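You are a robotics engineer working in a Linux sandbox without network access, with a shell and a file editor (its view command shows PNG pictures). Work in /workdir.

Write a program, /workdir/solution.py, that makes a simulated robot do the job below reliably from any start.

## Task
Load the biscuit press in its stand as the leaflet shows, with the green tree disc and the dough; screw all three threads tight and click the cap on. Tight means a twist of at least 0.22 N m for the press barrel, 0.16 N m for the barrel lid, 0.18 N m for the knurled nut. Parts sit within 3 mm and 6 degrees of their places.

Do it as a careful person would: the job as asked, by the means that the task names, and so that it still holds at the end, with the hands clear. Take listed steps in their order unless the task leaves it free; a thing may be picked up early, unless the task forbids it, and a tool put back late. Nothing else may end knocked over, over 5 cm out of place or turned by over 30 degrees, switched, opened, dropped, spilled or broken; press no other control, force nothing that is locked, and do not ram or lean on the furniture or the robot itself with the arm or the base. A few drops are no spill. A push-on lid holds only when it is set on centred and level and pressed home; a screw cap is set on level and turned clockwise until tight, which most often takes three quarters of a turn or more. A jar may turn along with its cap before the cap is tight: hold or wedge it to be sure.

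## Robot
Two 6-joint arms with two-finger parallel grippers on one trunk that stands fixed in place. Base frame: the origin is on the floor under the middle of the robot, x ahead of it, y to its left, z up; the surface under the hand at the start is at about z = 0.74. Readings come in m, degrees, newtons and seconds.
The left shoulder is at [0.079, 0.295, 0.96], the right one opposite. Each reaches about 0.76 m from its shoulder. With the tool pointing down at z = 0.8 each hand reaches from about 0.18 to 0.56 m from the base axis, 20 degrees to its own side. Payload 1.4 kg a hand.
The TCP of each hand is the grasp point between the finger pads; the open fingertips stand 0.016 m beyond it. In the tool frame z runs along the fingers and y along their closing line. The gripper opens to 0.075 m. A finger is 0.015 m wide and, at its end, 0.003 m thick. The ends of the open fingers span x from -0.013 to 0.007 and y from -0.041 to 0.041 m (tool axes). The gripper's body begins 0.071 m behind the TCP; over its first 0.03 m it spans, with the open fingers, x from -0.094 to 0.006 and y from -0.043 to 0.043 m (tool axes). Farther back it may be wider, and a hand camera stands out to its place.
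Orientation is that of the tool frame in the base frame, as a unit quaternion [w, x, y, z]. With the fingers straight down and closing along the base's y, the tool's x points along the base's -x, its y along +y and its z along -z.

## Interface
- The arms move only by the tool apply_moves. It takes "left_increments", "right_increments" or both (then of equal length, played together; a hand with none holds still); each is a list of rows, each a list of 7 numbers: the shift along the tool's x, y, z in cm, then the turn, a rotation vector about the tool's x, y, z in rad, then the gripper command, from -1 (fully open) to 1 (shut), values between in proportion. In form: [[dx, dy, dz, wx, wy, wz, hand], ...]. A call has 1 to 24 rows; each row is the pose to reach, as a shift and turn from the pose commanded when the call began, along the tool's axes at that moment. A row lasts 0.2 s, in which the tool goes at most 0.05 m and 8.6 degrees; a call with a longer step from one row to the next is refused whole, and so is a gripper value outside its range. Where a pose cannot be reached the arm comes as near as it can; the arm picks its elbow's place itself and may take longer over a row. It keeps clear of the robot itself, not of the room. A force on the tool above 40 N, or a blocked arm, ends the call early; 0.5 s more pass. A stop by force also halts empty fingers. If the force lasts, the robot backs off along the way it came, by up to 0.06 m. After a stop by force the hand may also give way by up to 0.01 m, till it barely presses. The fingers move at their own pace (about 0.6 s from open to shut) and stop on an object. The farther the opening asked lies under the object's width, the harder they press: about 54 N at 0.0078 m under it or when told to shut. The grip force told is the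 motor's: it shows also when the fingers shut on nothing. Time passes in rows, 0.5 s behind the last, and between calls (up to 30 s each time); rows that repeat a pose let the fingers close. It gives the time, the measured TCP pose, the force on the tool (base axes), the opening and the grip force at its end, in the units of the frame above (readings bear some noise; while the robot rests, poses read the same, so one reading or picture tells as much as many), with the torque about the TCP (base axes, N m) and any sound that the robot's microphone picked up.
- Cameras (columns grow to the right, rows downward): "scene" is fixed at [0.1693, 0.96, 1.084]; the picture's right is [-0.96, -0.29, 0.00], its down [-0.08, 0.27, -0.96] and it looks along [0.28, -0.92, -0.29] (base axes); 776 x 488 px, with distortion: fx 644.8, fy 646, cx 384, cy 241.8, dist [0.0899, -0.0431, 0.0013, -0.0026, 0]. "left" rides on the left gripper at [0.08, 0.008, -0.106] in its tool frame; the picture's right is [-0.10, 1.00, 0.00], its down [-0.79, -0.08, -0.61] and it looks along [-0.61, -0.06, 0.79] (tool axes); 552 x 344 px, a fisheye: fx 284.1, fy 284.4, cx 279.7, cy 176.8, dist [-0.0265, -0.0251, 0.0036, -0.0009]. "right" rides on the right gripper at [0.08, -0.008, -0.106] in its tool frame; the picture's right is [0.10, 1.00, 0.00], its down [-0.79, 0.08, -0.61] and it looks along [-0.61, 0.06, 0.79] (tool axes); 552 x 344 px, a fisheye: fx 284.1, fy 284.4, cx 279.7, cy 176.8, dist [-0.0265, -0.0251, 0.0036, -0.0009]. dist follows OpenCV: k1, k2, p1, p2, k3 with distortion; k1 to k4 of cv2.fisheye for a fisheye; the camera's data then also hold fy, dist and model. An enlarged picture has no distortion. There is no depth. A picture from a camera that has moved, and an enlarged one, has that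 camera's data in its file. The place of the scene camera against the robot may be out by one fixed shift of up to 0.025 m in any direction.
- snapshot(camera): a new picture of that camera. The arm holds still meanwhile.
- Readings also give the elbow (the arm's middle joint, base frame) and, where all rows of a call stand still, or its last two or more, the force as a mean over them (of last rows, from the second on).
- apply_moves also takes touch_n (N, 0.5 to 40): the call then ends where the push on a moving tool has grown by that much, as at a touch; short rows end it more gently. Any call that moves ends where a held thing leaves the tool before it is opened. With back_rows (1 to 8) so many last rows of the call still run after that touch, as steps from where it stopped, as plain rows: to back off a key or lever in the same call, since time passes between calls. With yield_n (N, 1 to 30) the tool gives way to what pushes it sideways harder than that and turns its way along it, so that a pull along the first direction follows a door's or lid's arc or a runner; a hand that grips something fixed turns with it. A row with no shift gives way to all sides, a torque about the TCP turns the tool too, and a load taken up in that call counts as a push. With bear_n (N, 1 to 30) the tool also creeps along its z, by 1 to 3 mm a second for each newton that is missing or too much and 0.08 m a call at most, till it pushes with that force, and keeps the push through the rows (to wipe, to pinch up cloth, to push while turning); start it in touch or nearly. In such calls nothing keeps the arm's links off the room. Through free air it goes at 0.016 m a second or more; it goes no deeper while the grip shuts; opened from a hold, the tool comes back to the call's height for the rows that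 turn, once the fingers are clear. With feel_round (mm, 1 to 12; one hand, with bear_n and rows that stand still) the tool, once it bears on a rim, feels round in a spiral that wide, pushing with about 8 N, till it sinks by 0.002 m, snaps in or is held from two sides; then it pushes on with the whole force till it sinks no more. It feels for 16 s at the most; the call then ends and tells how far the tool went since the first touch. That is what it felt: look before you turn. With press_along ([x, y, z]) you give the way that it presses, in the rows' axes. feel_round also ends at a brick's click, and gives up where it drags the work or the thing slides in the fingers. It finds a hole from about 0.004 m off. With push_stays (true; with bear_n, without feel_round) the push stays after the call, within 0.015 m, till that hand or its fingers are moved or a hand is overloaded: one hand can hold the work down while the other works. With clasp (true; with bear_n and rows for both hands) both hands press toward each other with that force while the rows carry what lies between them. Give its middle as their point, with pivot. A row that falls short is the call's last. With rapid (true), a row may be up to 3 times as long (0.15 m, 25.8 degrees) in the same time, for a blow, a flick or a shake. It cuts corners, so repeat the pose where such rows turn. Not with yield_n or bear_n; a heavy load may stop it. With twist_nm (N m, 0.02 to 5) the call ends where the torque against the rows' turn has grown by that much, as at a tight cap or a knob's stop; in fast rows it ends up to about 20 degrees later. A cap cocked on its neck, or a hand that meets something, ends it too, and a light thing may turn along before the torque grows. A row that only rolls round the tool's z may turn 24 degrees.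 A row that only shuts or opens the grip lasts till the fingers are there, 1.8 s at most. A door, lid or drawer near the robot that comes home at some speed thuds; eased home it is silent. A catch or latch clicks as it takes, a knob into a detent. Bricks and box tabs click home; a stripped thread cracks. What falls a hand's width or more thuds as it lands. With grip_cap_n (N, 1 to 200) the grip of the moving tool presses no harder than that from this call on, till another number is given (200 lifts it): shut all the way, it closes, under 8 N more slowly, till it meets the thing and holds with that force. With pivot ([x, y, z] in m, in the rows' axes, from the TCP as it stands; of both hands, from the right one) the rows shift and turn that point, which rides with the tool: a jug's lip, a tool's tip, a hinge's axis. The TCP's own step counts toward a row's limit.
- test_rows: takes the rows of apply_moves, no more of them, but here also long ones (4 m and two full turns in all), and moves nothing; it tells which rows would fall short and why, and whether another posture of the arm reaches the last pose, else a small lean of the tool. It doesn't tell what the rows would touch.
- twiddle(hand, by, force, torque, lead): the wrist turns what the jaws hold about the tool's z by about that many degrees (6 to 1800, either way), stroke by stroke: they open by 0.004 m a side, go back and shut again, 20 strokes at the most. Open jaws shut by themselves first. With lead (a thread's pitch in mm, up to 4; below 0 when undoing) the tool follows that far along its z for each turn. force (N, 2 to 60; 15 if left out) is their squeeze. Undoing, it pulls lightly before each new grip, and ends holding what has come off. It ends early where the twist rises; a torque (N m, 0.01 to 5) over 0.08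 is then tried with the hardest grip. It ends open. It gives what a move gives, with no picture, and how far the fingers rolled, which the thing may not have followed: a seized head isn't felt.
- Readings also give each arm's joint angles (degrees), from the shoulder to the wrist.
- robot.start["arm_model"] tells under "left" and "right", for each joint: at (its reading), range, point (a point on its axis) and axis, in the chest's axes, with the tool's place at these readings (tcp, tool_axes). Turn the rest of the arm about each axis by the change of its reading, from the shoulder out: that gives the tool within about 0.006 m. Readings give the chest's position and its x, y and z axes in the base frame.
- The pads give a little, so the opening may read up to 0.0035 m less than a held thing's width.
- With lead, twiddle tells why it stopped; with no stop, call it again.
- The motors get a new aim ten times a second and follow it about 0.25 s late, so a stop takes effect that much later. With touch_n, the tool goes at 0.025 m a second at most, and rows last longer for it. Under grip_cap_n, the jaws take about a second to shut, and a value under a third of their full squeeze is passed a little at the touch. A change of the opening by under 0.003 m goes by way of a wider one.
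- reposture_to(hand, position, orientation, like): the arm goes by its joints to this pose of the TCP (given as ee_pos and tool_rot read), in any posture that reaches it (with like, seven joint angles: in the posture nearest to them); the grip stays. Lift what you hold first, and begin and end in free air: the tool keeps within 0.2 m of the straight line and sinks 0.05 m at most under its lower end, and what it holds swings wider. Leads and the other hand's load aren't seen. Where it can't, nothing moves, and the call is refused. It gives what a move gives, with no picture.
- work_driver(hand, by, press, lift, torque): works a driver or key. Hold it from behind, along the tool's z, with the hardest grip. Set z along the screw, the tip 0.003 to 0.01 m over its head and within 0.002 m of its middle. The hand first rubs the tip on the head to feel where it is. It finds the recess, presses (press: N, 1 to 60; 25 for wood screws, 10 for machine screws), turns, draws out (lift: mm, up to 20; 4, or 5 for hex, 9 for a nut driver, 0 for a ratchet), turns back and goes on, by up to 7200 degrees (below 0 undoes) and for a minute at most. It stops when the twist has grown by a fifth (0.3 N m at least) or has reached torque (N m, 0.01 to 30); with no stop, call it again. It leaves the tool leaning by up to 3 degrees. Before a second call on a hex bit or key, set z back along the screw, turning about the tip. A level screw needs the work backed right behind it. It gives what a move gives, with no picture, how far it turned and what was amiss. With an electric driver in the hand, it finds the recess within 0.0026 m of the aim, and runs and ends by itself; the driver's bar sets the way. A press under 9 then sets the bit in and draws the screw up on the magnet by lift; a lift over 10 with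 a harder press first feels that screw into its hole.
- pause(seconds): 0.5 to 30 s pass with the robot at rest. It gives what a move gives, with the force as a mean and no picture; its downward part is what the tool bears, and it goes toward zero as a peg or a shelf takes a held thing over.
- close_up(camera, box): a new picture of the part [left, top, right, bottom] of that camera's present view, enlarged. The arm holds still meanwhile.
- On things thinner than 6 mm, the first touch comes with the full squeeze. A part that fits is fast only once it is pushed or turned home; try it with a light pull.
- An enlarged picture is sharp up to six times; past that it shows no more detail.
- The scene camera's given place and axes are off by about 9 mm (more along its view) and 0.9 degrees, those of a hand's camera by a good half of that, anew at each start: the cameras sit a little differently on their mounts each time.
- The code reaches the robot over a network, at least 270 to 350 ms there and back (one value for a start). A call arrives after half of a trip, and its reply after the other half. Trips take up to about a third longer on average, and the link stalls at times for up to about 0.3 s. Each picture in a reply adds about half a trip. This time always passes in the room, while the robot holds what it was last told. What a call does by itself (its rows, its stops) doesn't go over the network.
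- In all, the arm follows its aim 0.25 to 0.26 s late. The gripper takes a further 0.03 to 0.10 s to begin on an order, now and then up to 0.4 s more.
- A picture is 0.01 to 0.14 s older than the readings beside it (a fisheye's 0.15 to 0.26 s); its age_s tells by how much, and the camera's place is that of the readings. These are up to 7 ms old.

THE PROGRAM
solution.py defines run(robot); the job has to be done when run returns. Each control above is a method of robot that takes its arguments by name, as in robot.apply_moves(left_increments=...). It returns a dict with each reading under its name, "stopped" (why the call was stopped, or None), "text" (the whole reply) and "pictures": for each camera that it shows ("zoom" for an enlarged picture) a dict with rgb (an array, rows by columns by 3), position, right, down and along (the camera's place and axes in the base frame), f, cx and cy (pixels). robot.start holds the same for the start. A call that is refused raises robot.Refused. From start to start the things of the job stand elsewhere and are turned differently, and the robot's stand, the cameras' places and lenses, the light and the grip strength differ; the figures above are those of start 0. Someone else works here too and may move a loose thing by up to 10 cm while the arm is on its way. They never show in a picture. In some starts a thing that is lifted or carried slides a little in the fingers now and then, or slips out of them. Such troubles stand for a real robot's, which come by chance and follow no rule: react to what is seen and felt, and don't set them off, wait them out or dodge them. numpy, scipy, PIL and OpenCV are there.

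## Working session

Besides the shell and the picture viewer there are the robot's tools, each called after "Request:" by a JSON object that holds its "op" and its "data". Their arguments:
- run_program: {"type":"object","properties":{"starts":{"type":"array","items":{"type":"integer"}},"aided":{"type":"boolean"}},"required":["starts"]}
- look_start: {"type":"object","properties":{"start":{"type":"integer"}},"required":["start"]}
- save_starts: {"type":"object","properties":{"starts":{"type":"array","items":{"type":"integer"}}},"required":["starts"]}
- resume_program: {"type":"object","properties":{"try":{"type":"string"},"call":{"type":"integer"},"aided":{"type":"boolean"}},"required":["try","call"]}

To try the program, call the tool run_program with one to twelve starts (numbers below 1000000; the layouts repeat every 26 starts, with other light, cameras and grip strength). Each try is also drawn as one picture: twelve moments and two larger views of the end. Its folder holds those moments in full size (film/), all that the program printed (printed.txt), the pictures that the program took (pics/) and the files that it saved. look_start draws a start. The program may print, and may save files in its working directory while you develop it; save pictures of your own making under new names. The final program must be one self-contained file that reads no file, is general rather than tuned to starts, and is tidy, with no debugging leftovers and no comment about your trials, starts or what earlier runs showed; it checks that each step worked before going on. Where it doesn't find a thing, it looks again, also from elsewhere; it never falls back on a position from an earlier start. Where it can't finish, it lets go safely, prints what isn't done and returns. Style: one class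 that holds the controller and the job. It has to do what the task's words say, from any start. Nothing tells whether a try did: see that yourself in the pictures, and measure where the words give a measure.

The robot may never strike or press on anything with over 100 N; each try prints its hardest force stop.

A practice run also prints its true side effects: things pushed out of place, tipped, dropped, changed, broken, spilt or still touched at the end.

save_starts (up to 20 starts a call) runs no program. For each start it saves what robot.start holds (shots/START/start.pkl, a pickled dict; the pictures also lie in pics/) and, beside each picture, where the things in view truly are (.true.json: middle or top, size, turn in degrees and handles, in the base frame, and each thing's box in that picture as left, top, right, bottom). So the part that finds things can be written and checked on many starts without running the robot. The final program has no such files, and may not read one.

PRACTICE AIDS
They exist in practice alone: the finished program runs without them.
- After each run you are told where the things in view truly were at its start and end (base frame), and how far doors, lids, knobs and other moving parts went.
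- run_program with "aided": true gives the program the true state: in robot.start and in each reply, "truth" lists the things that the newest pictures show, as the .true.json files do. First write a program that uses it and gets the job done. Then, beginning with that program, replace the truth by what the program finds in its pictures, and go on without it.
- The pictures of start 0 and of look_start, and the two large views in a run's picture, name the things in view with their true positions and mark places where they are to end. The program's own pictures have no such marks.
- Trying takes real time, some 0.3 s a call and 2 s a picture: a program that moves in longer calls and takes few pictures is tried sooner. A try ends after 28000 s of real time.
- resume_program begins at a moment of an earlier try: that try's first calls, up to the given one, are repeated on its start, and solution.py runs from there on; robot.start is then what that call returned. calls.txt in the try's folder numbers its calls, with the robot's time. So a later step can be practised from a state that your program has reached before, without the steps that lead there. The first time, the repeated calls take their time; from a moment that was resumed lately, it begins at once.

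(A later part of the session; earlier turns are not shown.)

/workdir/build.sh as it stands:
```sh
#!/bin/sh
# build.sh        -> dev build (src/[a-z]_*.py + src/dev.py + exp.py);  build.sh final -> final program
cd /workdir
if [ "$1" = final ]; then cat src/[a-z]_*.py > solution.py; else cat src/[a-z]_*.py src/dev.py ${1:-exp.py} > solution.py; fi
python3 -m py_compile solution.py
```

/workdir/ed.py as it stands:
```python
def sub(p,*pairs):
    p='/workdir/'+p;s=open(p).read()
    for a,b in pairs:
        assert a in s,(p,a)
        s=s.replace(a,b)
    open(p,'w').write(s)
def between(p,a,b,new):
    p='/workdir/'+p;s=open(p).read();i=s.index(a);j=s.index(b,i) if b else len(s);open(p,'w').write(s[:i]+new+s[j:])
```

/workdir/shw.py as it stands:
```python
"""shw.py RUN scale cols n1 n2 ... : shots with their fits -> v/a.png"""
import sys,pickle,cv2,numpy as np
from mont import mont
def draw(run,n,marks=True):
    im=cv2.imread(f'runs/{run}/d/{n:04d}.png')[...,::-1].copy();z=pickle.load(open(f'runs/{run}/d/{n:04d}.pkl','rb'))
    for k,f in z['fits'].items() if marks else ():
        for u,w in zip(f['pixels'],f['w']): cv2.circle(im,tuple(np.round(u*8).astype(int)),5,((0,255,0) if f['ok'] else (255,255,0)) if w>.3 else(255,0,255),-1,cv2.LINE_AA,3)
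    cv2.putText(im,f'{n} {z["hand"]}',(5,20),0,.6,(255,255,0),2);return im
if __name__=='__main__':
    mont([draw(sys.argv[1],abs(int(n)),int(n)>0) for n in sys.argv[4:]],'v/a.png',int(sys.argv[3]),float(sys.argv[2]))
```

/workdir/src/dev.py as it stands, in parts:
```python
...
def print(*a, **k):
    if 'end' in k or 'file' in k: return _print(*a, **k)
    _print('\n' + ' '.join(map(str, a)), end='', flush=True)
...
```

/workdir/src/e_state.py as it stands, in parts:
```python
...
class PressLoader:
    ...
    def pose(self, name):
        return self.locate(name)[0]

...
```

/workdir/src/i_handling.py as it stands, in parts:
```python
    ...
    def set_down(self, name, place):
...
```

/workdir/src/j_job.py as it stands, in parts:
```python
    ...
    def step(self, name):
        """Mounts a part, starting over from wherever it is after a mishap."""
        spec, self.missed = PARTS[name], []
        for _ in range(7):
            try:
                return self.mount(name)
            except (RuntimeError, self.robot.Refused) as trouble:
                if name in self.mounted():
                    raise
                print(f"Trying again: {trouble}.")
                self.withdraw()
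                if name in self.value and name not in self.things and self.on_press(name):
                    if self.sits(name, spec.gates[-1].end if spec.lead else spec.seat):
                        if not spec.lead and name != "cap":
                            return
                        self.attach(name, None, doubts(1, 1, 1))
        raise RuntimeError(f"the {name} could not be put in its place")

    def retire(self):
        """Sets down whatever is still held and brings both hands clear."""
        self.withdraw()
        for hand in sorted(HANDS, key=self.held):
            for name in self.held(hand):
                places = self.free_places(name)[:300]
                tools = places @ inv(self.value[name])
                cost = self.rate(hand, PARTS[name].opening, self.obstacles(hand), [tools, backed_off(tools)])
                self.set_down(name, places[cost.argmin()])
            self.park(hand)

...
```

```bash
cd /workdir && cat src/e_state.py src/f_seeing.py src/g_finding.py
```

```text
# ---------------------------------------------------------------------------------------- the job

FRICTION = np.array([0.4, 0.15, 0.37, 0.38, 0.25, 0.33]) * DEG
FRICTION_BY_LOAD = np.array([0, 0.05, 0, 0, 0, 0]) * DEG
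STIFFNESS = np.array([80, 80, 80, 10, 10, 10])
SAG = np.array([0, 0.04, 0.03, 0.3, 0.23, 0]) * DEG
JOINT_DOUBTS = np.array([0.8, 1, 0.8, 3.5, 2.5, 3.5]) * DEG
PLAY, BACKLASH = 0.06 * DEG, 0.135 * DEG


def doubts(across, along, tilt, spin=0.01):
    """Standard deviations of a pose, given in mm and degrees."""
    return np.array([across * MM, across * MM, along * MM, tilt * DEG, tilt * DEG, spin * DEG])


def part(width, grip, pitches, gates, seat, lead=0, period=10, yaw=0):
    """How a part is held and where it goes, in mm and degrees. The fingertips are so far above the part's
    foot, the other heights are those of that foot above the table. At each gate the part is lined up
    with a guide just above one height, then lowered to another. It looks the same after each period."""
    return Record(width=width * MM, grip=grip * MM, pitches=np.array(pitches) * DEG, seat=seat * MM, lead=lead * MM,
                  gates=[Record(guide=guide, mouth=mouth * MM, end=end * MM) for guide, mouth, end in gates],
                  period=period * DEG, yaw=yaw * DEG, opening=min((width + 22) * MM, FULL_OPENING))


PARTS = {
    "ring": part(56, 6.5, (35, 43, 25, 49, 15, 5), [("stand", 24, 18.5)], 14, period=60),
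    "disc": part(45, 2.2, (35, 45, 25, 52, 15, 5), [("ring", 32, 29)], 18),
    "barrel": part(45, 42, (50, 58, 42, 66, 34), [("ring", 32, 30.7)], 23.2, lead=3),
    "dough": part(34, 52, (45, 55, 35, 65, 25, 75, 15), [("barrel", 114, 70)], 23),
    "plunger": part(10, 67, (55, 65, 45, 75, 35), [("barrel", 113, 89)], 88),
    "lid": part(17.6, 18.5, (52, 56, 48), [("plunger", 223, 124), ("barrel", 113, 110.8)], 103.3, lead=3),
    "bar": part(37.8, 2.5, (48, 51, 44), [("plunger", 223, 149), ("lid", 139, 121)], 118.3, period=180, yaw=91),
    "nut": part(32, 3.5, (48, 51, 44), [("plunger", 223, 149), ("lid", 139, 133.3)], 127.3, lead=2),
    "cap": part(38, 10.5, (45, 52, 38), [("plunger", 223, 212.5)], 211),
}
DRAG_HEIGHTS = {"ring": 10 * MM, "disc": 6 * MM, "bar": 8 * MM, "nut": 11 * MM}
SLIDE = np.array([3 * MM, 0.2 * MM, 3 * MM, 0.4 * DEG, 4 * DEG, 0.4 * DEG])


class PressLoader:
    def __init__(self, robot):
        self.robot, self.reply = robot, robot.pause(seconds=1)
        self.value, self.parent, self.slot = {}, {}, {}
        self.spread = np.zeros((0, 0))
        self.things, self.arms = [], {}
        self.bare = np.zeros(CELLS.shape[:2], bool)
        self.random = np.random.default_rng(0)
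        self.snapped, self.missed = False, []
        for hand in HANDS:
            self.add_arm(hand)

    def add_arm(self, hand):
        """Starts the filter's picture of an arm: its errors are unknown, but they nearly cancel
        where the tool hangs ahead of the shoulder."""
        lens, tool = self.robot.snapshot(camera=hand)["pictures"][hand], self.read_tool(hand)
        ahead = solve_joints(hand, shift(0.35, -0.28 * SIDE[hand], 0.96) @ turn(Y, np.pi))
        mount = inv(tool) @ self.read_camera(lens)
        self.arms[hand] = Record(lens=lens, mount=mount, command=tool, joints=ahead, jaw=-1.0)
        for i, axis in enumerate(JOINT_AXES):
            doubt = doubts(0.7, 0.7, 0.2, 0.2) if i else doubts(30, 6, 0.5)
            doubt[3 + axis] = JOINT_DOUBTS[i]
            self.assume((hand, i), rise(0 if i else 3 * MM), doubt)
        self.assume((hand, "camera"), mount, doubts(4.5, 5.5, 0.4, 0.4), hand)
        self.assume((hand, "sag"), SAG.copy(), SAG / 6 + 0.025 * DEG)
        self.assume((hand, "play"), np.zeros(6), np.full(6, PLAY))
        slopes = self.relative(None, hand)[1][:3]
        self.learn(slopes, slopes @ self.spread @ slopes.T, np.zeros(3), np.eye(3) / (2.5 * MM) ** 2)
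        self.note_joints(hand)

    # ------------------------------------------------------------------------------- readings

    def read_tool(self, hand):
        pose = shift(*self.reply[hand + "_ee_pos"])
        pose[:3, :3] = Rotation.from_quat(np.roll(self.reply[hand + "_tool_rot"], -1)).as_matrix()
        return pose

    @staticmethod
    def read_camera(picture):
        pose = shift(*picture["position"])
        pose[:3, :3] = Rotation.from_matrix(np.c_[picture["right"], picture["down"], picture["along"]]).as_matrix()
        return pose

    def opening(self, hand):
        return self.reply[hand + "_grip_width"]

    def note_joints(self, hand):
        """Takes in a reading of the tool. The arm trails its first motor by that joint's backlash,
        and what is known of the joints' play fades as they move."""
        arm, joints = self.arms[hand], solve_joints(hand, self.read_tool(hand))
        joints[0] += np.clip(arm.joints[0] - joints[0], -BACKLASH, BACKLASH)
        kept, slot = np.exp(-np.abs(joints - arm.joints).max() / (8 * DEG)), self.slot[hand, "play"]
        self.value[hand, "play"] *= kept
        self.spread[slot] *= kept
        self.spread[:, slot] *= kept
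        self.loosen((hand, "play"), np.full(6, PLAY * np.sqrt(1 - kept ** 2)))
        arm.joints = joints

    def take_in(self, reply):
        self.reply = reply
        self.snapped |= "snap" in reply["text"]
        for hand in HANDS:
            self.note_joints(hand)

    # ----------------------------------------------------------------------------- the filter

    def assume(self, name, value, doubt, parent=None):
        """Starts a pose, or a vector of six, anew."""
        if name not in self.slot:
            self.slot[name] = slice(len(self.spread), len(self.spread) + 6)
            self.spread = np.pad(self.spread, (0, 6))
        if name in SOLIDS and name not in self.things:
            self.things.append(name)
        self.value[name], self.parent[name] = value, parent
        self.spread[self.slot[name]] = self.spread[:, self.slot[name]] = 0
        self.loosen(name, doubt)

    def forget(self, name):
        self.value[name], self.parent[name] = self.pose(name), None
        self.things.remove(name)

    def loosen(self, name, doubt):
        """Adds doubt in the axes of what carries a thing: about the pads, else about its own foot."""
        value, axes = self.value[name], np.eye(6)
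        if value.ndim == 2:
            gripped = name in PARTS and self.parent[name] in HANDS
            axes = adjoint(inv(value) @ (PAD if gripped else shift(*value[:3, 3])))
        self.spread[self.slot[name], self.slot[name]] += axes * doubt ** 2 @ axes.T

    def true_frames(self, hand, joints):
        loads = joint_loads(hand, joints, ARM_WEIGHTS)
        give = self.value[hand, "sag"] * loads + self.value[hand, "play"]
        give[..., 4] += BACKLASH * np.tanh(loads[..., 4] / 0.05)
        return frames(hand, joints + give, [self.value[hand, i] for i in range(6)])

    def joints_for(self, hand, tool):
        """The joint readings at which the tool truly has this pose."""
        joints = wanted = solve_joints(hand, tool)
        for _ in range(4):
            joints = joints + wanted - solve_joints(hand, self.true_frames(hand, joints)[6])
        return joints

    def locate(self, name):
        """A pose in the base frame, and how it moves with the filter's state."""
        slopes = np.zeros((6, len(self.spread)))
        if name is None:
            return np.eye(4), slopes
        if name in HANDS:
            joints = self.arms[name].joints
            chain, screws = self.true_frames(name, joints), slopes[:, self.slot[name, "play"]]
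            for i, (axis, sign) in enumerate(zip(JOINT_AXES, joint_signs(name))):
                slopes[:, self.slot[name, i]] = motion = adjoint(chain[i])
                screws[:, i] = sign * motion[:, 3 + axis]
            slopes[:, self.slot[name, "sag"]] = screws * joint_loads(name, joints, ARM_WEIGHTS)
            return chain[6], slopes
        pose, slopes = self.locate(self.parent[name])
        pose = pose @ self.value[name]
        slopes[:, self.slot[name]] = adjoint(pose)
        return pose, slopes

    def pose(self, name):
        return self.locate(name)[0]

    def middle(self, name):
        return apply(self.pose(name), [0, 0, HEIGHT[name] / 2])

    def relative(self, origin, name):
        """A pose in another's frame, and how it steps in its own axes with the filter's state."""
        (base, base_slopes), (pose, slopes) = self.locate(origin), self.locate(name)
        return inv(base) @ pose, adjoint(inv(pose)) @ (slopes - base_slopes)

    def attach(self, name, parent, doubt):
        """From now on the thing moves with a hand, with the stand or (None) not at all."""
        self.value[name], slopes = self.relative(parent, name)
        self.parent[name] = parent
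        self.spread[self.slot[name]] = slopes @ self.spread
        self.spread[:, self.slot[name]] = self.spread @ slopes.T
        self.loosen(name, doubt)

    def learn(self, slopes, spread, step, information):
        """Updates the state from a pose that had this spread and was then refined by this step."""
        gain = np.linalg.solve(spread, slopes @ self.spread).T
        self.spread -= gain @ (spread - inv(inv(spread) + information)) @ gain.T
        for name, slot in self.slot.items():
            if self.value[name].ndim == 1:
                self.value[name] = self.value[name] + gain[slot] @ step
            else:
                change = as_pose(gain[slot] @ step)
                self.value[name], axes = self.value[name] @ change, adjoint(inv(change))
                self.spread[slot] = axes @ self.spread[slot]
                self.spread[:, slot] = self.spread[:, slot] @ axes.T
        self.spread = (self.spread + self.spread.T) / 2

    # --------------------------------------------------------------------------------- seeing

    def picture(self, hand, box=None):
        """A picture from a hand's camera, or a close-up of a box in it, once the arm is at rest."""
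        for _ in range(2):
            if box is None:
                picture = self.robot.snapshot(camera=hand)["pictures"][hand]
            else:
                picture = self.robot.close_up(camera=hand, box=[int(edge) for edge in box])["pictures"]["zoom"]
            sway = as_step(inv(self.read_tool(hand) @ self.arms[hand].mount) @ self.read_camera(picture))
            if norm(sway[:3]) < 3 * MM and norm(sway[3:]) < 0.55 * DEG:
                break
            self.take_in(self.robot.pause(seconds=0.5))
        return picture

    def close_up(self, hand, box):
        picture = self.picture(hand, box)
        return Record(hand=hand, focal=picture["f"], centre=np.array([picture["cx"], picture["cy"]]) - 0.5,
                      image=cv2.GaussianBlur(picture["rgb"].astype(np.float32), (0, 0), 0.7), maps={},
                      fingers={side: fingers_mesh(self.opening(side)) for side in HANDS})

    def snap(self, hand, point, radius):
        """A close-up of a ball round a point."""
        lens = self.arms[hand].lens
        local = apply(inv(self.pose((hand, "camera"))), point)
        half = np.clip(lens["f"] * radius / norm(local), 46, 165)
        middle = np.clip(fisheye(local, lens), half, np.array(lens["rgb"].shape[1::-1]) - 1 - half)
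        return self.close_up(hand, [*middle - half, *middle + half])

    def blockers(self, shot, name, pose):
        """The shadows of all that may hide a thing at this pose in the camera's frame."""
        eye = inv(self.pose((shot.hand, "camera")))
        meshes = []
        for hand in HANDS:
            tool = eye @ self.pose(hand)
            meshes += [(PALM, tool)] + [(shot.fingers[hand], tool)] * (hand != name)
        if name not in HANDS:
            target = apply(pose, [0, 0, HEIGHT[name] / 2])
            for other in self.things:
                if other != name and other in MESHES:
                    place = eye @ self.pose(other)
                    middle = apply(place, [0, 0, HEIGHT[other] / 2])
                    if norm(middle - target * norm(middle) / norm(target)) < RADIUS[name] + RADIUS[other]:
                        meshes.append((MESHES[other], place))
        return np.concatenate([shadow_cones(*mesh) for mesh in meshes], 1)

    def match(self, shot, name):
        """Fits a thing, or a hand's fingers, where the filter expects it in a shot."""
        pose, slopes = self.relative((shot.hand, "camera"), name)
        ray = inv(pose)[:3, 3]
        spread = slopes @ self.spread @ slopes.T + np.diag(doubts(0.15, 0.2, 0.2, 0.2) ** 2)
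        spread[:3, :3] += np.outer(ray, ray) * (0.002 if name in ("stand", *HANDS) else 0.008) ** 2
        mesh = shot.fingers[name] if name in HANDS else MESHES[name]
        fit = fit_edges(mesh, pose, spread, shot, self.blockers(shot, name, pose))
        fit.slopes, fit.spread = slopes, spread
        return fit

    def observe(self, shot, name, least=0.33):
        """Learns from a thing in a shot, and tells whether it was seen where it was expected."""
        fit = self.match(shot, name)
        if fit.score < least or fit.surprise > 40 or (name == "disc" and not is_green(shot, fit.line.pixels)):
            return False
        if name == "stand" and norm(fit.step[:3]) > 0.012:
            # After a long step the filter's slopes are stale, so the shot is fitted once more.
            self.learn(fit.slopes, fit.spread, fit.step, 0)
            return self.observe(shot, name, least)
        self.learn(fit.slopes, fit.spread, fit.step, fit.information)
        return True

    def look(self, hand, names, point=None, radius=None):
        """Takes a close-up, by default of the last thing named, and gives the names of those seen."""
        if point is None:
            point, radius = self.middle(names[-1]), RADIUS[names[-1]] + 0.025
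        shot = self.snap(hand, point, radius)
        return [name for name in names if self.observe(shot, name)]

    def viewpoints(self, hand, point, distances, elevations, ignore=(), rolls=(0,)):
        """Postures from which a hand's camera has a point in plain view between the open fingers."""
        swing, distance, elevation, roll, nod = grid(np.arange(-70, 71, 14) * DEG, distances,
                                                     np.array(elevations) * DEG, np.array(rolls) * DEG,
                                                     np.array([6, 18]) * DEG)
        azimuth = heading(point - shoulder(hand)) + swing
        mount = self.value[hand, "camera"]
        squint = np.arctan2(-mount[X, Z], mount[Z, Z]) - nod
        eye = shift(*point) @ turn(Z, azimuth) @ turn(Y, np.pi / 2 + elevation) @ rise(-distance)
        joints = self.joints_for(hand, eye @ turn(Z, roll) @ turn(Y, squint) @ shift(*-mount[:3, 3]))
        k = np.flatnonzero((joint_room(joints) > 4 * DEG) & (joints[:, 2] > 42 * DEG))
        k = k[self.gaps(hand, joints[k]).min(-1) > 0.03]
        sight = point + (eye[k, None, :3, 3] - point) * np.linspace(0.25, 0.9, 12)[:, None]
        free = clearance(sight, 0, self.obstacles(hand, ignore))[:, 1:].min(-1)
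        return Record(joints=joints[k], azimuth=azimuth[k], swing=swing[k], elevation=elevation[k],
                      distance=distance[k], roll=roll[k], nod=nod[k], blocked=np.clip(1 - free / 0.025, 0, 3))

    def view(self, hand, point, distance, elevation, swing=0, roll=0, ignore=()):
        """Brings a camera as near as it can to looking at a point in the given way (in degrees)."""
        views = self.viewpoints(hand, point, distance + np.array([0, 0.05, 0.12, 0.2]), range(15, 76, 12), ignore,
                                sorted({0, roll}))
        cost = (np.abs(views.swing - swing * DEG) + np.abs(views.elevation - elevation * DEG) + views.blocked
                + np.abs(views.roll - roll * DEG) + 4 * views.distance - views.nod / 2)
        return any(self.travel(hand, views.joints[k]) for k in np.argsort(cost)[:3])

    # -------------------------------------------------------------------------------- finding

    def missing(self):
        return [name for name in ("stand", *PARTS) if name not in self.things]

    def mounted(self):
        return ["stand"] + [name for name in PARTS if self.parent.get(name) == "stand"]

    def overview(self, hand):
        """A wide view from a hand's camera, with the hand itself masked out."""
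        rgb = self.picture(hand)["rgb"]
        view = Record(camera=self.pose((hand, "camera")), lens=self.arms[hand].lens)
        gripper = apply(self.pose(hand), np.r_[fingers_mesh(self.opening(hand)).faces, PALM.faces])
        view.clear = (rgb.max(2) > 8) & ~hulls(view, gripper)
        view.hsv = as_hsv(balanced(rgb, view.clear))
        view.free, view.ground = view.clear.copy(), painted(view.hsv, TABLE_PAINT)
        return view

    def in_sight(self, hand, view, point, name):
        """Whether a wide view would show a thing plainly if it stood at this point."""
        local = apply(inv(view.camera), point)
        patch = cv2.getRectSubPix(np.pad(view.clear, 1).astype(np.uint8), (25, 25), tuple(fisheye(local, view.lens)))
        room = clearance(np.linspace(point, view.camera[:3, 3], 30)[3:], 0, self.obstacles(hand, [name]))
        return norm(local) < 0.8 and patch.all() and room[1:].min() > 5 * MM

    def recognise(self, hand, name, spot):
        """Takes a close-up of a spot and tries a thing there in all the ways that it may rest."""
        shot, camera = self.snap(hand, spot, RADIUS[name] + 0.045), self.pose((hand, "camera"))
        eye, best = camera[:3, 3], Record(score=-1)
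        bases = [base for base in ("coaster", "disc rest", "stand") if base in self.things]
        gaps = clearance(spot[None] * [1, 1, 0] + [0, 0, TABLE], 0.03, [(self.pose(b), SOLIDS[b][0]) for b in bases])
        floors = {0, HEIGHT["disc rest"] * (MESHES[name] is DISC), *(HEIGHT[b] for b in np.compress(gaps[1:] < 0, bases))}
        doubt = doubts(12, 2.5 if len(floors) > 1 else 0.3, 0.1, 5)
        for tilt in PAINTS[name].tilts:
            poses = [onto_ray(name, pose, eye, spot) for pose in resting_poses(name, tilt, floors)]
            blockers = self.blockers(shot, name, inv(camera) @ poses[0])
            lines = [outline(MESHES[name], inv(camera) @ pose, shot, blockers, 130) for pose in poses]
            reach = 0.035 * shot.focal / norm(spot - eye)
            for k in np.argsort([best_swing(line, shot, reach)[1] if len(line.points) else 0 for line in lines])[-3:]:
                self.assume(name, poses[k], doubt)
                fit = self.match(shot, name)
                score = fit.score - 0.08 * (tilt > 0)
                if score > best.score:
                    best = Record(score=score, pose=poses[k], spot=apply(camera @ fit.pose, PAINTS[name].spot))
        self.assume(name, onto_ray(name, best.pose, eye, best.spot), doubt)
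        if best.score > 0.33 and self.observe(shot, name, 0.38):
            return True
        self.forget(name)
        return False

    def confirm(self, hand, name):
        """Whether a thing is still seen where it was; if not, it has to be found anew."""
        if not self.look(hand, [name]):
            self.forget(name)
        return name in self.things

    def scan(self, hand, names=tuple(PAINTS)):
        """Looks over the table: finds things that are not yet known, and notices those that have gone."""
        view = self.overview(hand)
        for name in [name for name in names if name in self.things]:
            spot, spots = apply(self.pose(name), PAINTS[name].spot), colour_spots(view, name)
            ray = (spot - view.camera[:3, 3]) / norm(spot - view.camera[:3, 3])
            if (name in self.mounted() or (norm(np.cross(spots - spot, ray), axis=1) < 0.018).any()
                    or not self.in_sight(hand, view, spot, name) or self.confirm(hand, name)):
                explain(view, name, self.pose(name))
        for name in [name for name in names if name not in self.things]:
            spots = [spot for spot in colour_spots(view, name)[:5] if self.in_sight(hand, view, spot, name)]
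            if any(self.recognise(hand, name, spot) for spot in spots[:2]):
                explain(view, name, self.pose(name))
        if "heart" in self.things and "star" in self.things:
            heart, star = self.middle("heart")[:2], self.middle("star")[:2]
            self.assume("disc rest", shift(*(heart + star) / 2, TABLE) @ turn(Z, heading(heart - star)), np.zeros(6))
        return from_above(view, [painted(view.hsv, TABLE_PAINT)])[0] > 0.5

    def calibrate(self, hand):
        """Finds how the camera sits from the fingers' outlines, and the arm's errors from the stand."""
        self.view(hand, np.array([0.47, -0.05 * SIDE[hand], TABLE]), 0.45, 51)
        seen = 0
        for opening, least in ((30, 0.6), (55, 0.6), (20, 0.55), (45, 0.5), (10, 0.45), (35, 0.4)):
            if seen < 2:
                self.set_jaws(hand, opening * MM)
                seen += self.observe(self.snap(hand, apply(self.pose(hand), [0, 0, -0.02]), 0.055), hand, least)
        self.set_jaws(hand, FULL_OPENING)
        seen = 0
        for style in ((0.45, 51, 0, 0), (0.3, 40, 35, -30), (0.28, 65, 0, 30), (0.3, 40, -35, 30), (0.4, 60, 20, 0)) * 2:
            guess = np.array([0.45, 0, TABLE]) + self.random.normal(0, [0.06, 0.1, 0])
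            if "stand" not in self.things:
                self.scan(hand, ["stand"])
            if "stand" not in self.things:
                self.view(hand, guess, 0.45, 55)
            elif seen < 4 and self.view(hand, self.middle("stand"), *style, ignore=["stand"]):
                seen += len(self.look(hand, ["stand"], self.middle("stand"), 0.125 if seen else 0.17))
        if seen < 2:
            raise RuntimeError("the stand was not found")

    def survey(self):
        for hand in HANDS:
            self.park(OTHER[hand])
            self.calibrate(hand)
            for x, y, distance, elevation in ((0.55, 0.08, 0.48, 51), (0.38, 0.38, 0.42, 63), (0.28, 0.08, 0.42, 63)):
                if self.view(hand, np.array([x, -y * SIDE[hand], TABLE]), distance, elevation):
                    self.bare |= self.scan(hand)
        self.assume("leaflet", leaflet_pose(self.bare), np.zeros(6))

    def search(self):
        """Looks for missing parts: first where they were last, then ever farther and from other sides."""
        for tried in range(16):
            if not self.missing():
                return
            name = self.missing()[0]
            last = self.value[name][:3, 3] if name in self.value else np.array([0.45, 0, 0])
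            point = np.clip(last + self.random.normal(0, 0.025 * tried, 3), [0.25, -0.5, TABLE], [0.7, 0.5, TABLE])
            hand = HANDS[int((point[Y] < 0) != (tried % 3 == 2))]
            self.park(OTHER[hand])
            if self.view(hand, point, 0.35, 63 - 15 * (tried % 2), self.random.normal(0, 30) * (tried > 0)):
                self.scan(hand)
        if self.missing():
            raise RuntimeError("not found: " + ", ".join(self.missing()))
```

```bash
cd /workdir && cat > /tmp/p.py <<'E'
from ed import *
sub('src/j_job.py',
("""        except (RuntimeError, self.robot.Refused) as trouble:
            print(f"Stopped:""","""        except Exception as trouble:
            print(f"Stopped:"""),
("""        except (RuntimeError, self.robot.Refused) as trouble:
            print(f"The hands""","""        except Exception as trouble:
            print(f"The hands"""),
("except (RuntimeError, self.robot.Refused) as trouble:\n                if name in","except (RuntimeError, ValueError, self.robot.Refused) as trouble:\n                if name in"),
("""                self.set_down(name, places[cost.argmin()])""","""                cost += 3 * norm((places - self.pose(name))[:, :3, 3], axis=1)
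                self.set_down(name, places[cost.argmin()])"""))
E
PYTHONPATH=. python3 /tmp/p.py && ./build.sh
```

```text
(no output)
```

Request:
{"op": "run_program", "data": {"starts": [101,102], "aided": true}}

```text
start 101: the program ran to its end; ended at 1293 s after 629 calls; force stops 0; side effects: none; picture: runs/042_start101/film.png
truly, at the start (base frame, m): filling stand middle [0.387, 0.12, 0.752], turned 7.0 degrees; disc ring middle [0.22, 0.244, 0.749], turned -165.0 degrees; tree disc middle [0.41, 0.347, 0.76], turned -101.0 degrees; chilled dough roll middle [0.316, 0.297, 0.758], turned 39.0 degrees; press plunger middle [0.468, -0.233, 0.807], turned -20.0 degrees; finger bar middle [0.388, -0.061, 0.744], turned 70.0 degrees; press barrel middle [0.316, 0.237, 0.785], turned 2.0 degrees; barrel lid middle [0.257, 0.051, 0.757], turned -92.0 degrees; knurled nut middle [0.587, -0.227, 0.746], turned -133.0 degrees; push cap middle [0.228, -0.088, 0.753], turned 142.0 degrees; heart disc middle [0.395, 0.271, 0.76], turned -101.0 degrees; disc rest middle [0.41, 0.347, 0.749], turned -101.0 degrees; dough coaster middle [0.258, 0.38, 0.743], turned -113.0 degrees; star disc middle [0.425, 0.424, 0.76], turned -101.0 degrees; biscuit press leaflet middle [0.66, 0.213, 0.873], turned -99.0 degrees
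truly, at the end (base frame, m): filling stand middle [0.386, 0.121, 0.752], turned 5.0 degrees; disc ring middle [0.386, 0.121, 0.763], turned -117.0 degrees; tree disc middle [0.387, 0.121, 0.76], turned -150.0 degrees; chilled dough roll middle [0.384, 0.12, 0.795], turned -72.0 degrees; press plunger middle [0.386, 0.121, 0.895], turned 23.0 degrees; finger bar middle [0.386, 0.12, 0.863], turned 97.0 degrees; press barrel middle [0.386, 0.121, 0.808], turned 152.0 degrees; barrel lid middle [0.386, 0.121, 0.861], turned 149.0 degrees; knurled nut middle [0.386, 0.121, 0.873], turned -83.0 degrees; push cap middle [0.386, 0.121, 0.964], turned -91.0 degrees; dough coaster middle [0.258, 0.38, 0.743], turned -113.0 degrees; heart disc middle [0.395, 0.271, 0.76], turned -101.0 degrees; star disc middle [0.425, 0.424, 0.76], turned -101.0 degrees; disc rest middle [0.41, 0.347, 0.749], turned -101.0 degrees; biscuit press leaflet middle [0.66, 0.213, 0.873], turned -99.0 degrees
calls 629 pics 172 real 1489 in calls 1409

start 102: the program ran to its end; ended at 63 s after 34 calls; force stops 0; side effects: none; picture: runs/042_start102/film.png
truly, at the start (base frame, m): filling stand middle [0.634, 0.028, 0.752], turned 34.0 degrees; disc ring middle [0.431, -0.069, 0.749], turned 37.0 degrees; tree disc middle [0.659, 0.283, 0.76], turned -110.0 degrees; chilled dough roll middle [0.531, 0.445, 0.772], turned 172.0 degrees; press plunger middle [0.463, 0.125, 0.807], turned -102.0 degrees; finger bar middle [0.672, -0.389, 0.744], turned -39.0 degrees; press barrel middle [0.392, 0.225, 0.785], turned 14.0 degrees; barrel lid middle [0.376, -0.171, 0.757], turned 10.0 degrees; knurled nut middle [0.452, -0.203, 0.746], turned 63.0 degrees;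 push cap middle [0.385, -0.29, 0.753], turned 115.0 degrees; dough coaster middle [0.45, 0.375, 0.743], turned -90.0 degrees; heart disc middle [0.632, 0.209, 0.76], turned -110.0 degrees; disc rest middle [0.659, 0.283, 0.749], turned -110.0 degrees; star disc middle [0.685, 0.356, 0.76], turned -110.0 degrees
truly, at the end (base frame, m): filling stand middle [0.634, 0.028, 0.752], turned 34.0 degrees; disc ring middle [0.431, -0.069, 0.749], turned 37.0 degrees; tree disc middle [0.659, 0.283, 0.76], turned -110.0 degrees; chilled dough roll middle [0.531, 0.445, 0.772], turned 172.0 degrees; press plunger middle [0.463, 0.125, 0.807], turned -102.0 degrees; finger bar middle [0.672, -0.389, 0.744], turned -39.0 degrees; press barrel middle [0.392, 0.225, 0.785], turned 14.0 degrees; barrel lid middle [0.376, -0.171, 0.757], turned 10.0 degrees; knurled nut middle [0.452, -0.203, 0.746], turned 63.0 degrees; push cap middle [0.385, -0.29, 0.753], turned 115.0 degrees; dough coaster middle [0.45, 0.375, 0.743], turned -90.0 degrees
calls 34 pics 14 real 74 in calls 68
```

```bash
cd /workdir; ./lq 042_start101; ./lg 042_start102; ls runs/042_start102/d
```

```text
 #11 wide left stand ring disc barrel dough plunger lid bar nut cap
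 #22 wide left ring disc barrel dough plunger lid bar nut cap
 #30 wide left ring disc barrel dough lid nut
 #40 wide left ring lid
 #58 wide right ring
== checkpoint ring call 66 time 112.5 real 145
DRAG ring left cost 9.0 pitch 20 elbow 135 at [219.03 245.59 739.98] way [12.16 -68.94]
 #77 twist 0.05 -0.18
 #84 wide left ring
PICK ring left cost 8.5 pitch 15 at [231.88 182.05 740. ] tilt 0 VIA [0.25 0.53]
PICK ring left cost 2.7 pitch 35 at [254.97 534.97 740. ] tilt 0 
LOWER ring stand True [-0.1 0.9 8.3] true [0. 1.] [-0.2 0.6 -0.3] lean 0.4 grip [4.5 0. 4.5 0.6 -0.2 -0.5] [-0.6, 0.2, 0.2]
>> ring foot [-0.2 0.5 14. ] lean 0.3 yaw -0.1 stand [385.7 120.4] 6.4 TRUE [0. 0. 14.] -113.0 0 [0.387, 0.12] 7.0
== checkpoint disc call 134 time 260.4 real 304
PICK disc left cost 3.7 pitch 35 at [409.83 348.21 757.85] tilt 0 
LOWER disc ring False [-0.1 -0.7 7.4] true [3. -2.] [3. -2.9 2.2] lean 0.8 grip [-0.2 0.1 -0.6 0.2 0.3 -0.2] [-1.7, 0.4, 1.2]
LOWER disc ring False [0.5 -0.5 6.7] true [3. -2.] [2.6 -2.5 2. ] lean 0.7 grip [-0.2 0. -0.6 0.2 0.1 -0.2] [-0.7, 0.8, 2.4]
LOWER disc ring True [0.2 0.4 6.4] true [2. 0.] [1.4 -0.4 1.3] lean 0.6 grip [0.1 0.1 -0.9 0.2 0.2 -0.2] [-1.5, 0.5, 1.8]
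>> disc foot [0.8 -0.2 18.3] lean 1.3 yaw -0.1 stand [385.7 120.3] 6.4 TRUE [1. -1. 17.5] -145.0 0 [0.387, 0.12] 7.0
== checkpoint barrel call 186 time 352.9 real 413
PICK barrel right cost 0.0 pitch 50 at [315.26 238. 740.08] tilt 0 
LOWER barrel ring True [0.7 0.5 4.9] true [0. 0.] [0.3 0.7 -0.1] lean 0.3 grip [0.2 -0.2 0.2 0.1 -0.4 0. ] [0.2, -0.4, 0.4]
 #251 twist 0.08 0.31 0.38 0.48
>> barrel foot [-0.2 0.3 23.3] lean 0.2 yaw -0.5 stand [386.8 121.3] 6.4 TRUE [0. 0. 23.] 156.0 0 [0.387, 0.12] 7.0
== checkpoint dough call 260 time 528.0 real 638
PICK dough left cost 4.2 pitch 75 at [295.12 323.24 758. ] tilt 90 
LOWER dough barrel True [0.9 0.6 47.3] true [-2. -2.] [-0.1 0.8 -0.2] lean 0.3 grip [2.9 1. -2.1 -0.3 0.7 1.1] [-0.3, 0.8, 0.8]
>> dough foot [-1.1 0.4 22.5] lean 0.9 yaw -0.7 stand [386.8 121.2] 6.4 TRUE [-2. -1. 22.5] -69.0 180 [0.387, 0.12] 7.0
== checkpoint plunger call 294 time 604.8 real 699
PICK plunger right cost 0.0 pitch 55 at [467.04 -233.69 739.98] tilt 0 
LOWER plunger barrel True [-0. 0.1 28.7] true [0. 0.] [-0.4 -1.5 0.8] lean 0.9 grip [0.3 0. -0.7 0. 0.1 -0. ] [-0.5, -0.4, 0.0]
>> plunger foot [-0.3 -0.2 89.1] lean 0.3 yaw -0.5 stand [386.6 121.1] 6.5 TRUE [0. -1. 87.5] 26.0 0 [0.387, 0.12] 7.0
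== checkpoint lid call 323 time 660.2 real 757
PICK lid left cost 0.9 pitch 52 at [256.15 51.35 740.03] tilt 0 
LOWER lid plunger True [-0.7 -0.3 102.4] true [-1. -1.] [-1. -1.1 1.2] lean 0.1 grip [0.1 -0. 0.2 0.1 -0.5 0.1] [0.5, 0.3, 0.8]
LOWER lid barrel True [-0.7 -0.3 4.7] true [0. -1.] [0. -0.8 1.2] lean 0.2 grip [0. -0. 0.2 0.2 -0.5 0.1] [0.9, -0.4, -0.2]
 #419 twist 0.14 0.34 0.28 0.28 0.28 0.26 0.42 0.55
>> lid foot [-0. -0.1 103.5] lean 0.1 yaw 0.7 stand [385.3 121.5] 5.3 TRUE [0. 0. 103.5] 150.0 0 [0.386, 0.121] 5.0
== checkpoint bar call 432 time 877.6 real 1029
PICK bar right cost 3.9 pitch 51 at [387.28 -60.1 740. ] tilt 0 
LOWER bar plunger True [-0.5 0.4 78.3] true [0. 0.] [0.3 0.4 1.4] lean 0.3 grip [0.5 -0. -0.4 -0.2 0.7 0.7] [1.0, 0.9, 2.0]
LOWER bar lid True [0.6 -0.7 20.6] true [1. -1.] [0.8 -1.1 1.6] lean 0.4 grip [0.6 -0.1 -0.5 -0.3 0.8 0.8] [-0.3, 0.2, 0.8]
>> bar foot [0.5 -0.5 118.3] lean 2.0 yaw 90.9 stand [385.2 121.7] 5.3 TRUE [1. -1. 118.5] 96.0 0 [0.386, 0.121] 5.0
== checkpoint nut call 480 time 964.5 real 1094
PICK nut right cost 2.2 pitch 48 at [585.98 -227.64 739.96] tilt 0 
LOWER nut plunger True [-0.5 0.3 77.6] true [1. 0.] [0.8 0.2 1. ] lean 0.2 grip [2. 0. 0.4 -0.2 0.3 0.2] [0.4, 1.6, 0.3]
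LOWER nut lid False [0.5 -0.1 9.9] true [1. 1.] [1.5 0.9 3.2] lean 0.7 grip [2. 0. 0.4 -0.3 0.2 0.2] [-2.5, -3.8, 0.7]
LOWER nut lid True [-1. -0.4 9.8] true [0. 0.] [-0.4 0.3 2.4] lean 0.2 grip [2. 0. 0.5 -0.4 0.3 0.2] [0.3, 0.1, -0.1]
 #571 twist 0.23 0.27 0.31 0.39 0.51
>> nut foot [0. 0.2 127.3] lean 0.5 yaw 0.2 stand [385.1 121.2] 5.6 TRUE [0. 0. 127.] -83.0 0 [0.386, 0.121] 5.0
== checkpoint cap call 581 time 1184.0 real 1386
PICK cap left cost 2.1 pitch 45 at [226.93 -88.31 739.89] tilt 0 
LOWER cap plunger True [-0.6 -0.3 12. ] true [-1. -1.] [-0.1 -0.3 2. ] lean 0.2 grip [-0.8 -0. -0.8 0. -0.7 -0.1] [-0.2, 0.2, 0.3]
 #616 twist 0.03 -0.00
 #618 apply_moves heard: snap 
 #618 twist -0.04 -0.03
>> cap foot [0. -0. 211.1] lean 0.8 yaw -0.1 stand [384.9 121.4] 5.6 TRUE [0. 0. 211.] -91.0 0 [0.386, 0.121] 5.0
The press is loaded, its three threads are tight and the cap has clicked on.


   #7l left 0.77/3/6.0
   #9l left 0.81/1/0.9
   #11 wide left stand ring disc barrel dough plunger lid bar nut cap
   #13l stand 0.41/0/0.4 stand 0.41/0/0.4
   #15l MISS-stand 0.18/13/26.7
   #17l MISS-stand 0.18/13/28.5
   #19l MISS-stand 0.24/15/25.4
   #21l MISS-stand 0.11/0/1.5
   #23l MISS-stand 0.20/14/28.2
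   #25l MISS-stand 0.18/17/27.7
   #27l MISS-stand 0.18/13/28.5
   #29l MISS-stand 0.25/16/25.1
   #31l MISS-stand 0.12/1/6.9
   #33l MISS-stand 0.18/14/27.9
Stopped: the stand was not found. Not done: ring, disc, barrel, dough, plunger, lid, bar, nut, cap.

0007.pkl
0007.png
0009.pkl
0009.png
0013.pkl
0013.png
0015.pkl
0015.png
0017.pkl
0017.png
0019.pkl
0019.png
0021.pkl
0021.png
0023.pkl
0023.png
0025.pkl
0025.png
0027.pkl
0027.png
0029.pkl
0029.png
0031.pkl
0031.png
0033.pkl
0033.png
w0011.pkl
w0011.png
```

View /workdir/runs/042_start102/film.png

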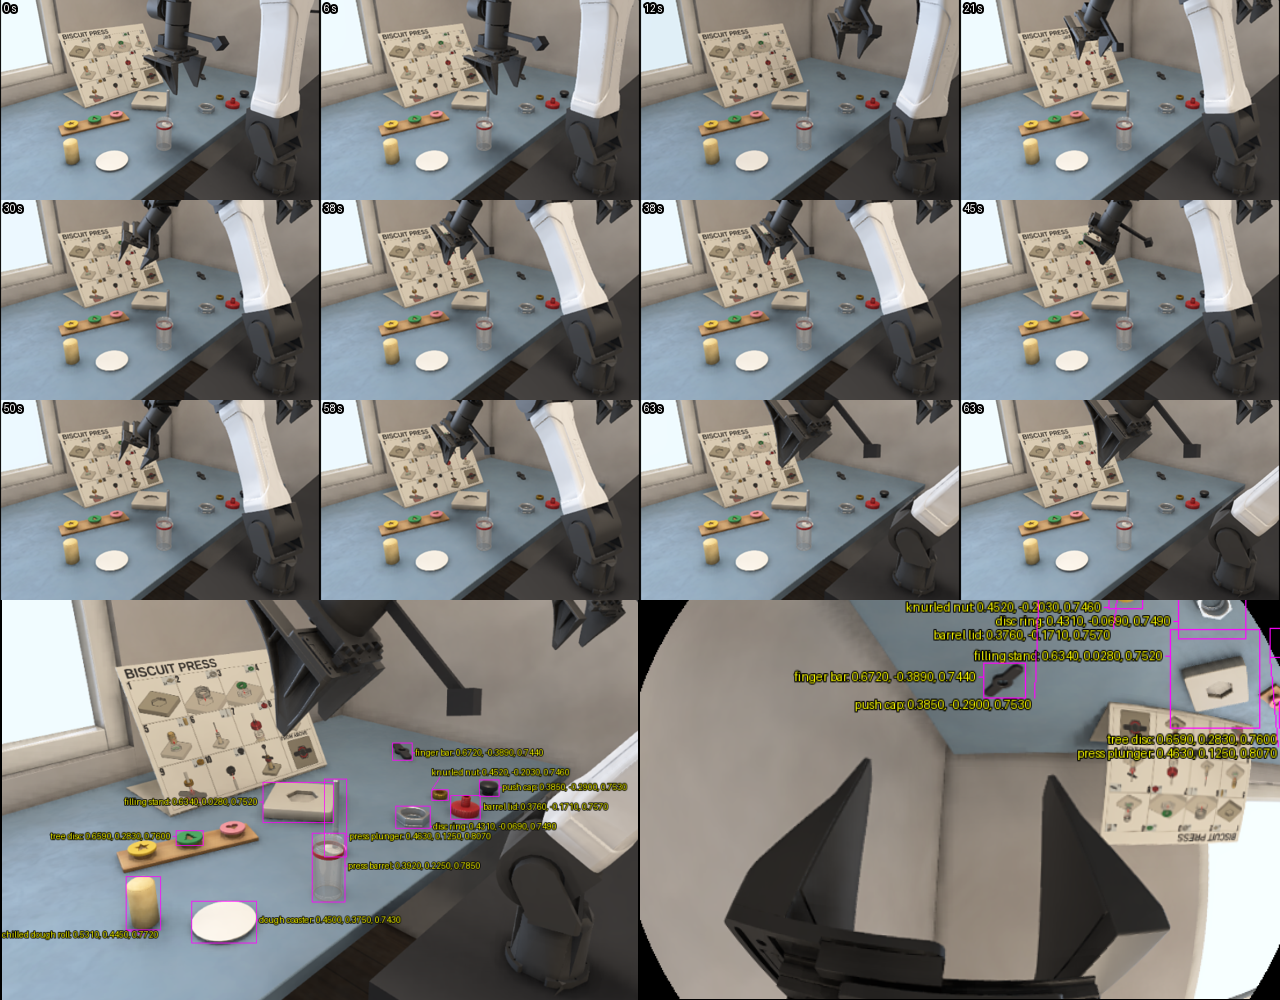

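```bash
cd /workdir && python3 shw.py 042_start102 1 3 13 15 19 && cat src/d_colours.py && cat off.py
```

```text
# ----------------------------------------------------------------------- spotting things by colour

def paint(hue, saturation, value, height=0, radius=0, tilts=(0,)):
    """What a thing looks like: ranges of colour (degrees, per cent) in a patch round a point of its
    axis (mm), and the tilts (degrees) at which it may rest."""
    return Record(hue=hue, saturation=saturation, value=value, spot=np.array([0, 0, height]) * MM, radius=radius * MM,
                  tilts=np.array(tilts) * DEG)


BLUISH = paint((180, 240), (7, 50), (25, 95))
TABLE_RGB = np.array([102, 115, 128], np.float32)
TABLE_PAINT = paint((195, 225), (13, 28), (42, 58))
PAINTS = {
    "stand": paint((15, 50), (7, 24), (52, 85), 20, 75),
    "heart": paint((-20, 15), (25, 55), (45, 130), 4, 22),
    "star": paint((34, 60), (50, 100), (55, 130), 4, 22),
    "disc": paint((105, 160), (25, 75), (25, 90), 4, 22),
    "lid": paint((-12, 10), (48, 100), (25, 110), 14, 28, tilts=(0, 132.5, 90)),
    "coaster": paint((0, 70), (0, 16), (64, 130), 5, 44),
    "dough": paint((32, 50), (28, 56), (40, 130), 33, 25, tilts=(0, 90)),
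    "nut": paint((32, 56), (48, 100), (20, 110), 7, 17),
    "cap": paint((0, 360), (0, 22), (8, 33), 17, 19, tilts=(0, 180, 90, 64)),
    "bar": paint((0, 360), (0, 22), (8, 33), 6, 28),
    "plunger": paint((0, 70), (0, 16), (58, 130), 6, 19, tilts=(0, 96.6)),
    "barrel": paint((-35, 14), (11, 70), (22, 62), 75, 24, tilts=(0, 90)),
    "ring": paint((0, 360), (0, 12), (40, 130), 14, 31, tilts=(0, 180)),
}
CELL = 4 * MM
CELLS = np.stack(np.meshgrid(np.arange(0.05, 0.95, CELL), np.arange(-0.75, 0.75, CELL), TABLE), -1)[:, :, 0]


def as_hsv(rgb):
    return cv2.cvtColor(rgb / np.float32(255), cv2.COLOR_RGB2HSV) * np.float32([1, 100, 100])


def painted(hsv, colour):
    hue, saturation, value = np.moveaxis(hsv, -1, 0)
    return ((((hue - colour.hue[0]) % 360 <= colour.hue[1] - colour.hue[0]) | (saturation < 4))
            & (saturation == np.clip(saturation, *colour.saturation)) & (value == np.clip(value, *colour.value)))


def balanced(rgb, free):
    """A picture with light and colour cast taken out, so that the table looks the same all over."""
    rgb = rgb.astype(np.float32)
    even = cv2.morphologyEx(rgb.sum(2), cv2.MORPH_GRADIENT, np.ones((7, 7))) < 0.1 * rgb.sum(2)
    table = np.dstack([rgb, np.ones_like(free)]) * (painted(as_hsv(rgb), BLUISH) & even & free)[..., None]
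    local = cv2.GaussianBlur(table, (0, 0), 25) + 0.03 * table.mean((0, 1)) + 1e-6 * np.float32([*TABLE_RGB, 1])
    return rgb * TABLE_RGB * local[..., 3:] / local[..., :3]


def hulls(view, patches):
    """A mask of a wide view that covers the hull of each set of points, with a margin."""
    mask = np.zeros(view.lens["rgb"].shape[:2], np.uint8)
    for pixels in fisheye(apply(inv(view.camera), patches), view.lens):
        cv2.fillConvexPoly(mask, cv2.convexHull(pixels.round().astype(np.int32)), 1)
    return cv2.dilate(mask, np.ones((7, 7))) > 0


def explain(view, name, pose):
    """Takes a known thing out of a wide view. Those on which others may rest count as ground."""
    mask = hulls(view, [apply(pose, MESHES[name].edges[:, 0])])
    if name in ("stand", "coaster"):
        view.ground |= mask & painted(view.hsv, PAINTS[name])
    else:
        view.free &= ~mask


def from_above(view, masks, height=0):
    """Masks of a wide view, laid out on the cells of a plane this high above the table."""
    pixels = fisheye(apply(inv(view.camera) @ rise(height), CELLS), view.lens).astype(np.float32)
    return [cv2.remap((mask & view.free).astype(np.float32), pixels, None, cv2.INTER_LINEAR) for mask in masks]


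def share(cells, zone):
    return cv2.filter2D(cells, -1, zone / zone.sum())


def colour_spots(view, name):
    """Points, best first, where a wide view has a patch of a thing's colour and size on the table."""
    colour = PAINTS[name]
    mine, ground, free = from_above(view, [painted(view.hsv, colour) & ~view.ground, view.ground, True], colour.spot[Z])
    reach = int((colour.radius + 0.045) / CELL)
    away = np.hypot(*np.mgrid[-reach:reach + 1, -reach:reach + 1]) * CELL - colour.radius
    around = (away > 0.012) & (away < 0.045)
    score = share(mine, away < 0) - 1.5 * share(mine, around) / (share(free, around) + 0.01)
    score *= np.clip(3 * share(ground, around) / (share(free, around) + 0.1) - 0.3, 0, 1)
    score = cv2.GaussianBlur(score, (0, 0), 1)
    peaks = (score > (0.06 if name == "barrel" else 0.2)) & (score == cv2.dilate(score, np.ones((reach, reach))))
    return (CELLS + colour.spot)[peaks][np.argsort(-score[peaks])]


def resting_poses(name, tilt, floors):
    """The ways in which a thing may rest at this tilt on floors of these heights."""
    period = {"stand": 180, "bar": 180, "ring": 60}.get(name, 360 if np.sin(tilt) > 0.01 else 1)
    yaw, floor = grid(np.arange(0, period, 10) * DEG, list(floors))
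    lowest = apply(turn(Y, tilt), MESHES[name].edges)[..., Z].min()
    return rise(TABLE + floor - lowest) @ turn(Z, yaw) @ turn(Y, tilt)


def onto_ray(name, pose, eye, spot):
    """Slides a thing over its floor until its coloured patch is on the ray from an eye to a spot."""
    mark = apply(pose, PAINTS[name].spot)
    return shift(*eye + (spot - eye) * (mark - eye)[Z] / (spot - eye)[Z] - mark) @ pose


def is_green(shot, pixels):
    """Whether much of what lies within an outline is green."""
    mask = cv2.fillConvexPoly(np.zeros(shot.image.shape[:2], np.uint8), cv2.convexHull(pixels.astype(np.int32)), 1)
    red, green, blue = shot.image[mask > 0].T
    return np.mean((green > 1.15 * red) & (green > blue)) > 0.25


def leaflet_pose(bare):
    """Where the leaflet's easel stands: a notch of its width in the far side of the bare table."""
    bare, best = bare.astype(np.float32), (-np.inf, None)
    down, across = np.mgrid[-70:71, -70:71] * CELL
    for yaw in np.arange(-150, -29, 4) * DEG:
        x, y = np.abs(across * np.cos(yaw) + down * np.sin(yaw)), down * np.cos(yaw) - across * np.sin(yaw)
        score = (share(bare, (x < 0.21) & (y < 0) & (y > -0.03)) - 2 * share(bare, (x < 0.21) & (y > 0) & (y < 0.08))
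                 + share(bare, (x > 0.21) & (x < 0.25) & (y > 0) & (y < 0.08)))
        if score.max() > best[0]:
            best = score.max(), shift(*CELLS.reshape(-1, 3)[score.argmax()]) @ turn(Z, yaw) @ shift(0, 0.193, 0)
    return best[1]

"""offline helpers: loads the program's code and saved shots"""
import glob,pickle,sys,time
exec(compile(''.join(open(f).read() for f in sorted(glob.glob('/workdir/src/[a-z]_*.py')))+open('/workdir/src/dev.py').read().split('class Spy')[0],'prog','exec'))
SURVEYS=sorted(glob.glob('/workdir/runs/02[345]_start*'),key=lambda r:int(r[-2:]))
def blank(cls=None):
    s=pickle.load(open('/workdir/shots/0/start.pkl','rb'))
    return (cls or PressLoader)(Record(start=s,pause=lambda **k:s,snapshot=lambda **k:s))
def wides(run):
    for f in sorted(glob.glob(run+'/d/w*.pkl')):
        z=pickle.load(open(f,'rb'));z['rgb']=cv2.imread(f[:-3]+'png')[...,::-1].copy();z['file']=f;yield z
def truth(run): return pickle.load(open(run+'/truth.pkl','rb'))
def zoom(f):
    z=pickle.load(open(f,'rb'));rgb=cv2.imread(f[:-3]+'png')[...,::-1].copy()
    return Record(rgb=rgb,maps={},image=cv2.GaussianBlur(rgb.astype(np.float32),(0,0),.7),fingers={h:fingers_mesh(z['opening'][h]) for h in HANDS},file=f,**z)
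def loader(run,cls=None):
    d=blank(cls)
    for z in wides(run):
        h=z['hand'];d.arms[h].lens=dict(z['lens'],rgb=z['rgb']);d.arms[h].mount=d.value[h,'camera']=inv(frames(h,z['joints'][h])[6])@d.read_camera(z['lens'])
    for h in HANDS: d.arms[h].joints=PARKED
    return d
np.set_printoptions(suppress=True, linewidth=220, precision=2)
def state(run,tag,cls=None):
    d=blank(cls);vars(d).update(pickle.load(open('/workdir/runs/%s/state_%s.pkl'%(run,tag),'rb'))[1]);return d
def why(d,n,h,final=False,top=4):
    names=['table']+[m for m in d.things if m!=n for s in SOLIDS[m]]+['plate','trunk','shl','shr','own','spare']
    g=d.grips(n,final)[0].reshape(-1,4,4);q=d.joints_for(h,d.pose(n)@g);G=d.gaps(h,q,PARTS[n].opening,d.solids([n]));room=joint_room(q)/DEG
    for i in np.argsort(-np.minimum(room,G.min(1)*1e3*4))[:top]:
        print(n,h,'pitch %.0f'%(180-lean(g[i])/DEG),((g[i]@PAD)[:3,3]*1e3).round(),(q[i]/DEG).round(),'room %.0f'%room[i],[(names[j],round(float(G[i,j])*1e3,1)) for j in np.argsort(G[i])[:2]])
```

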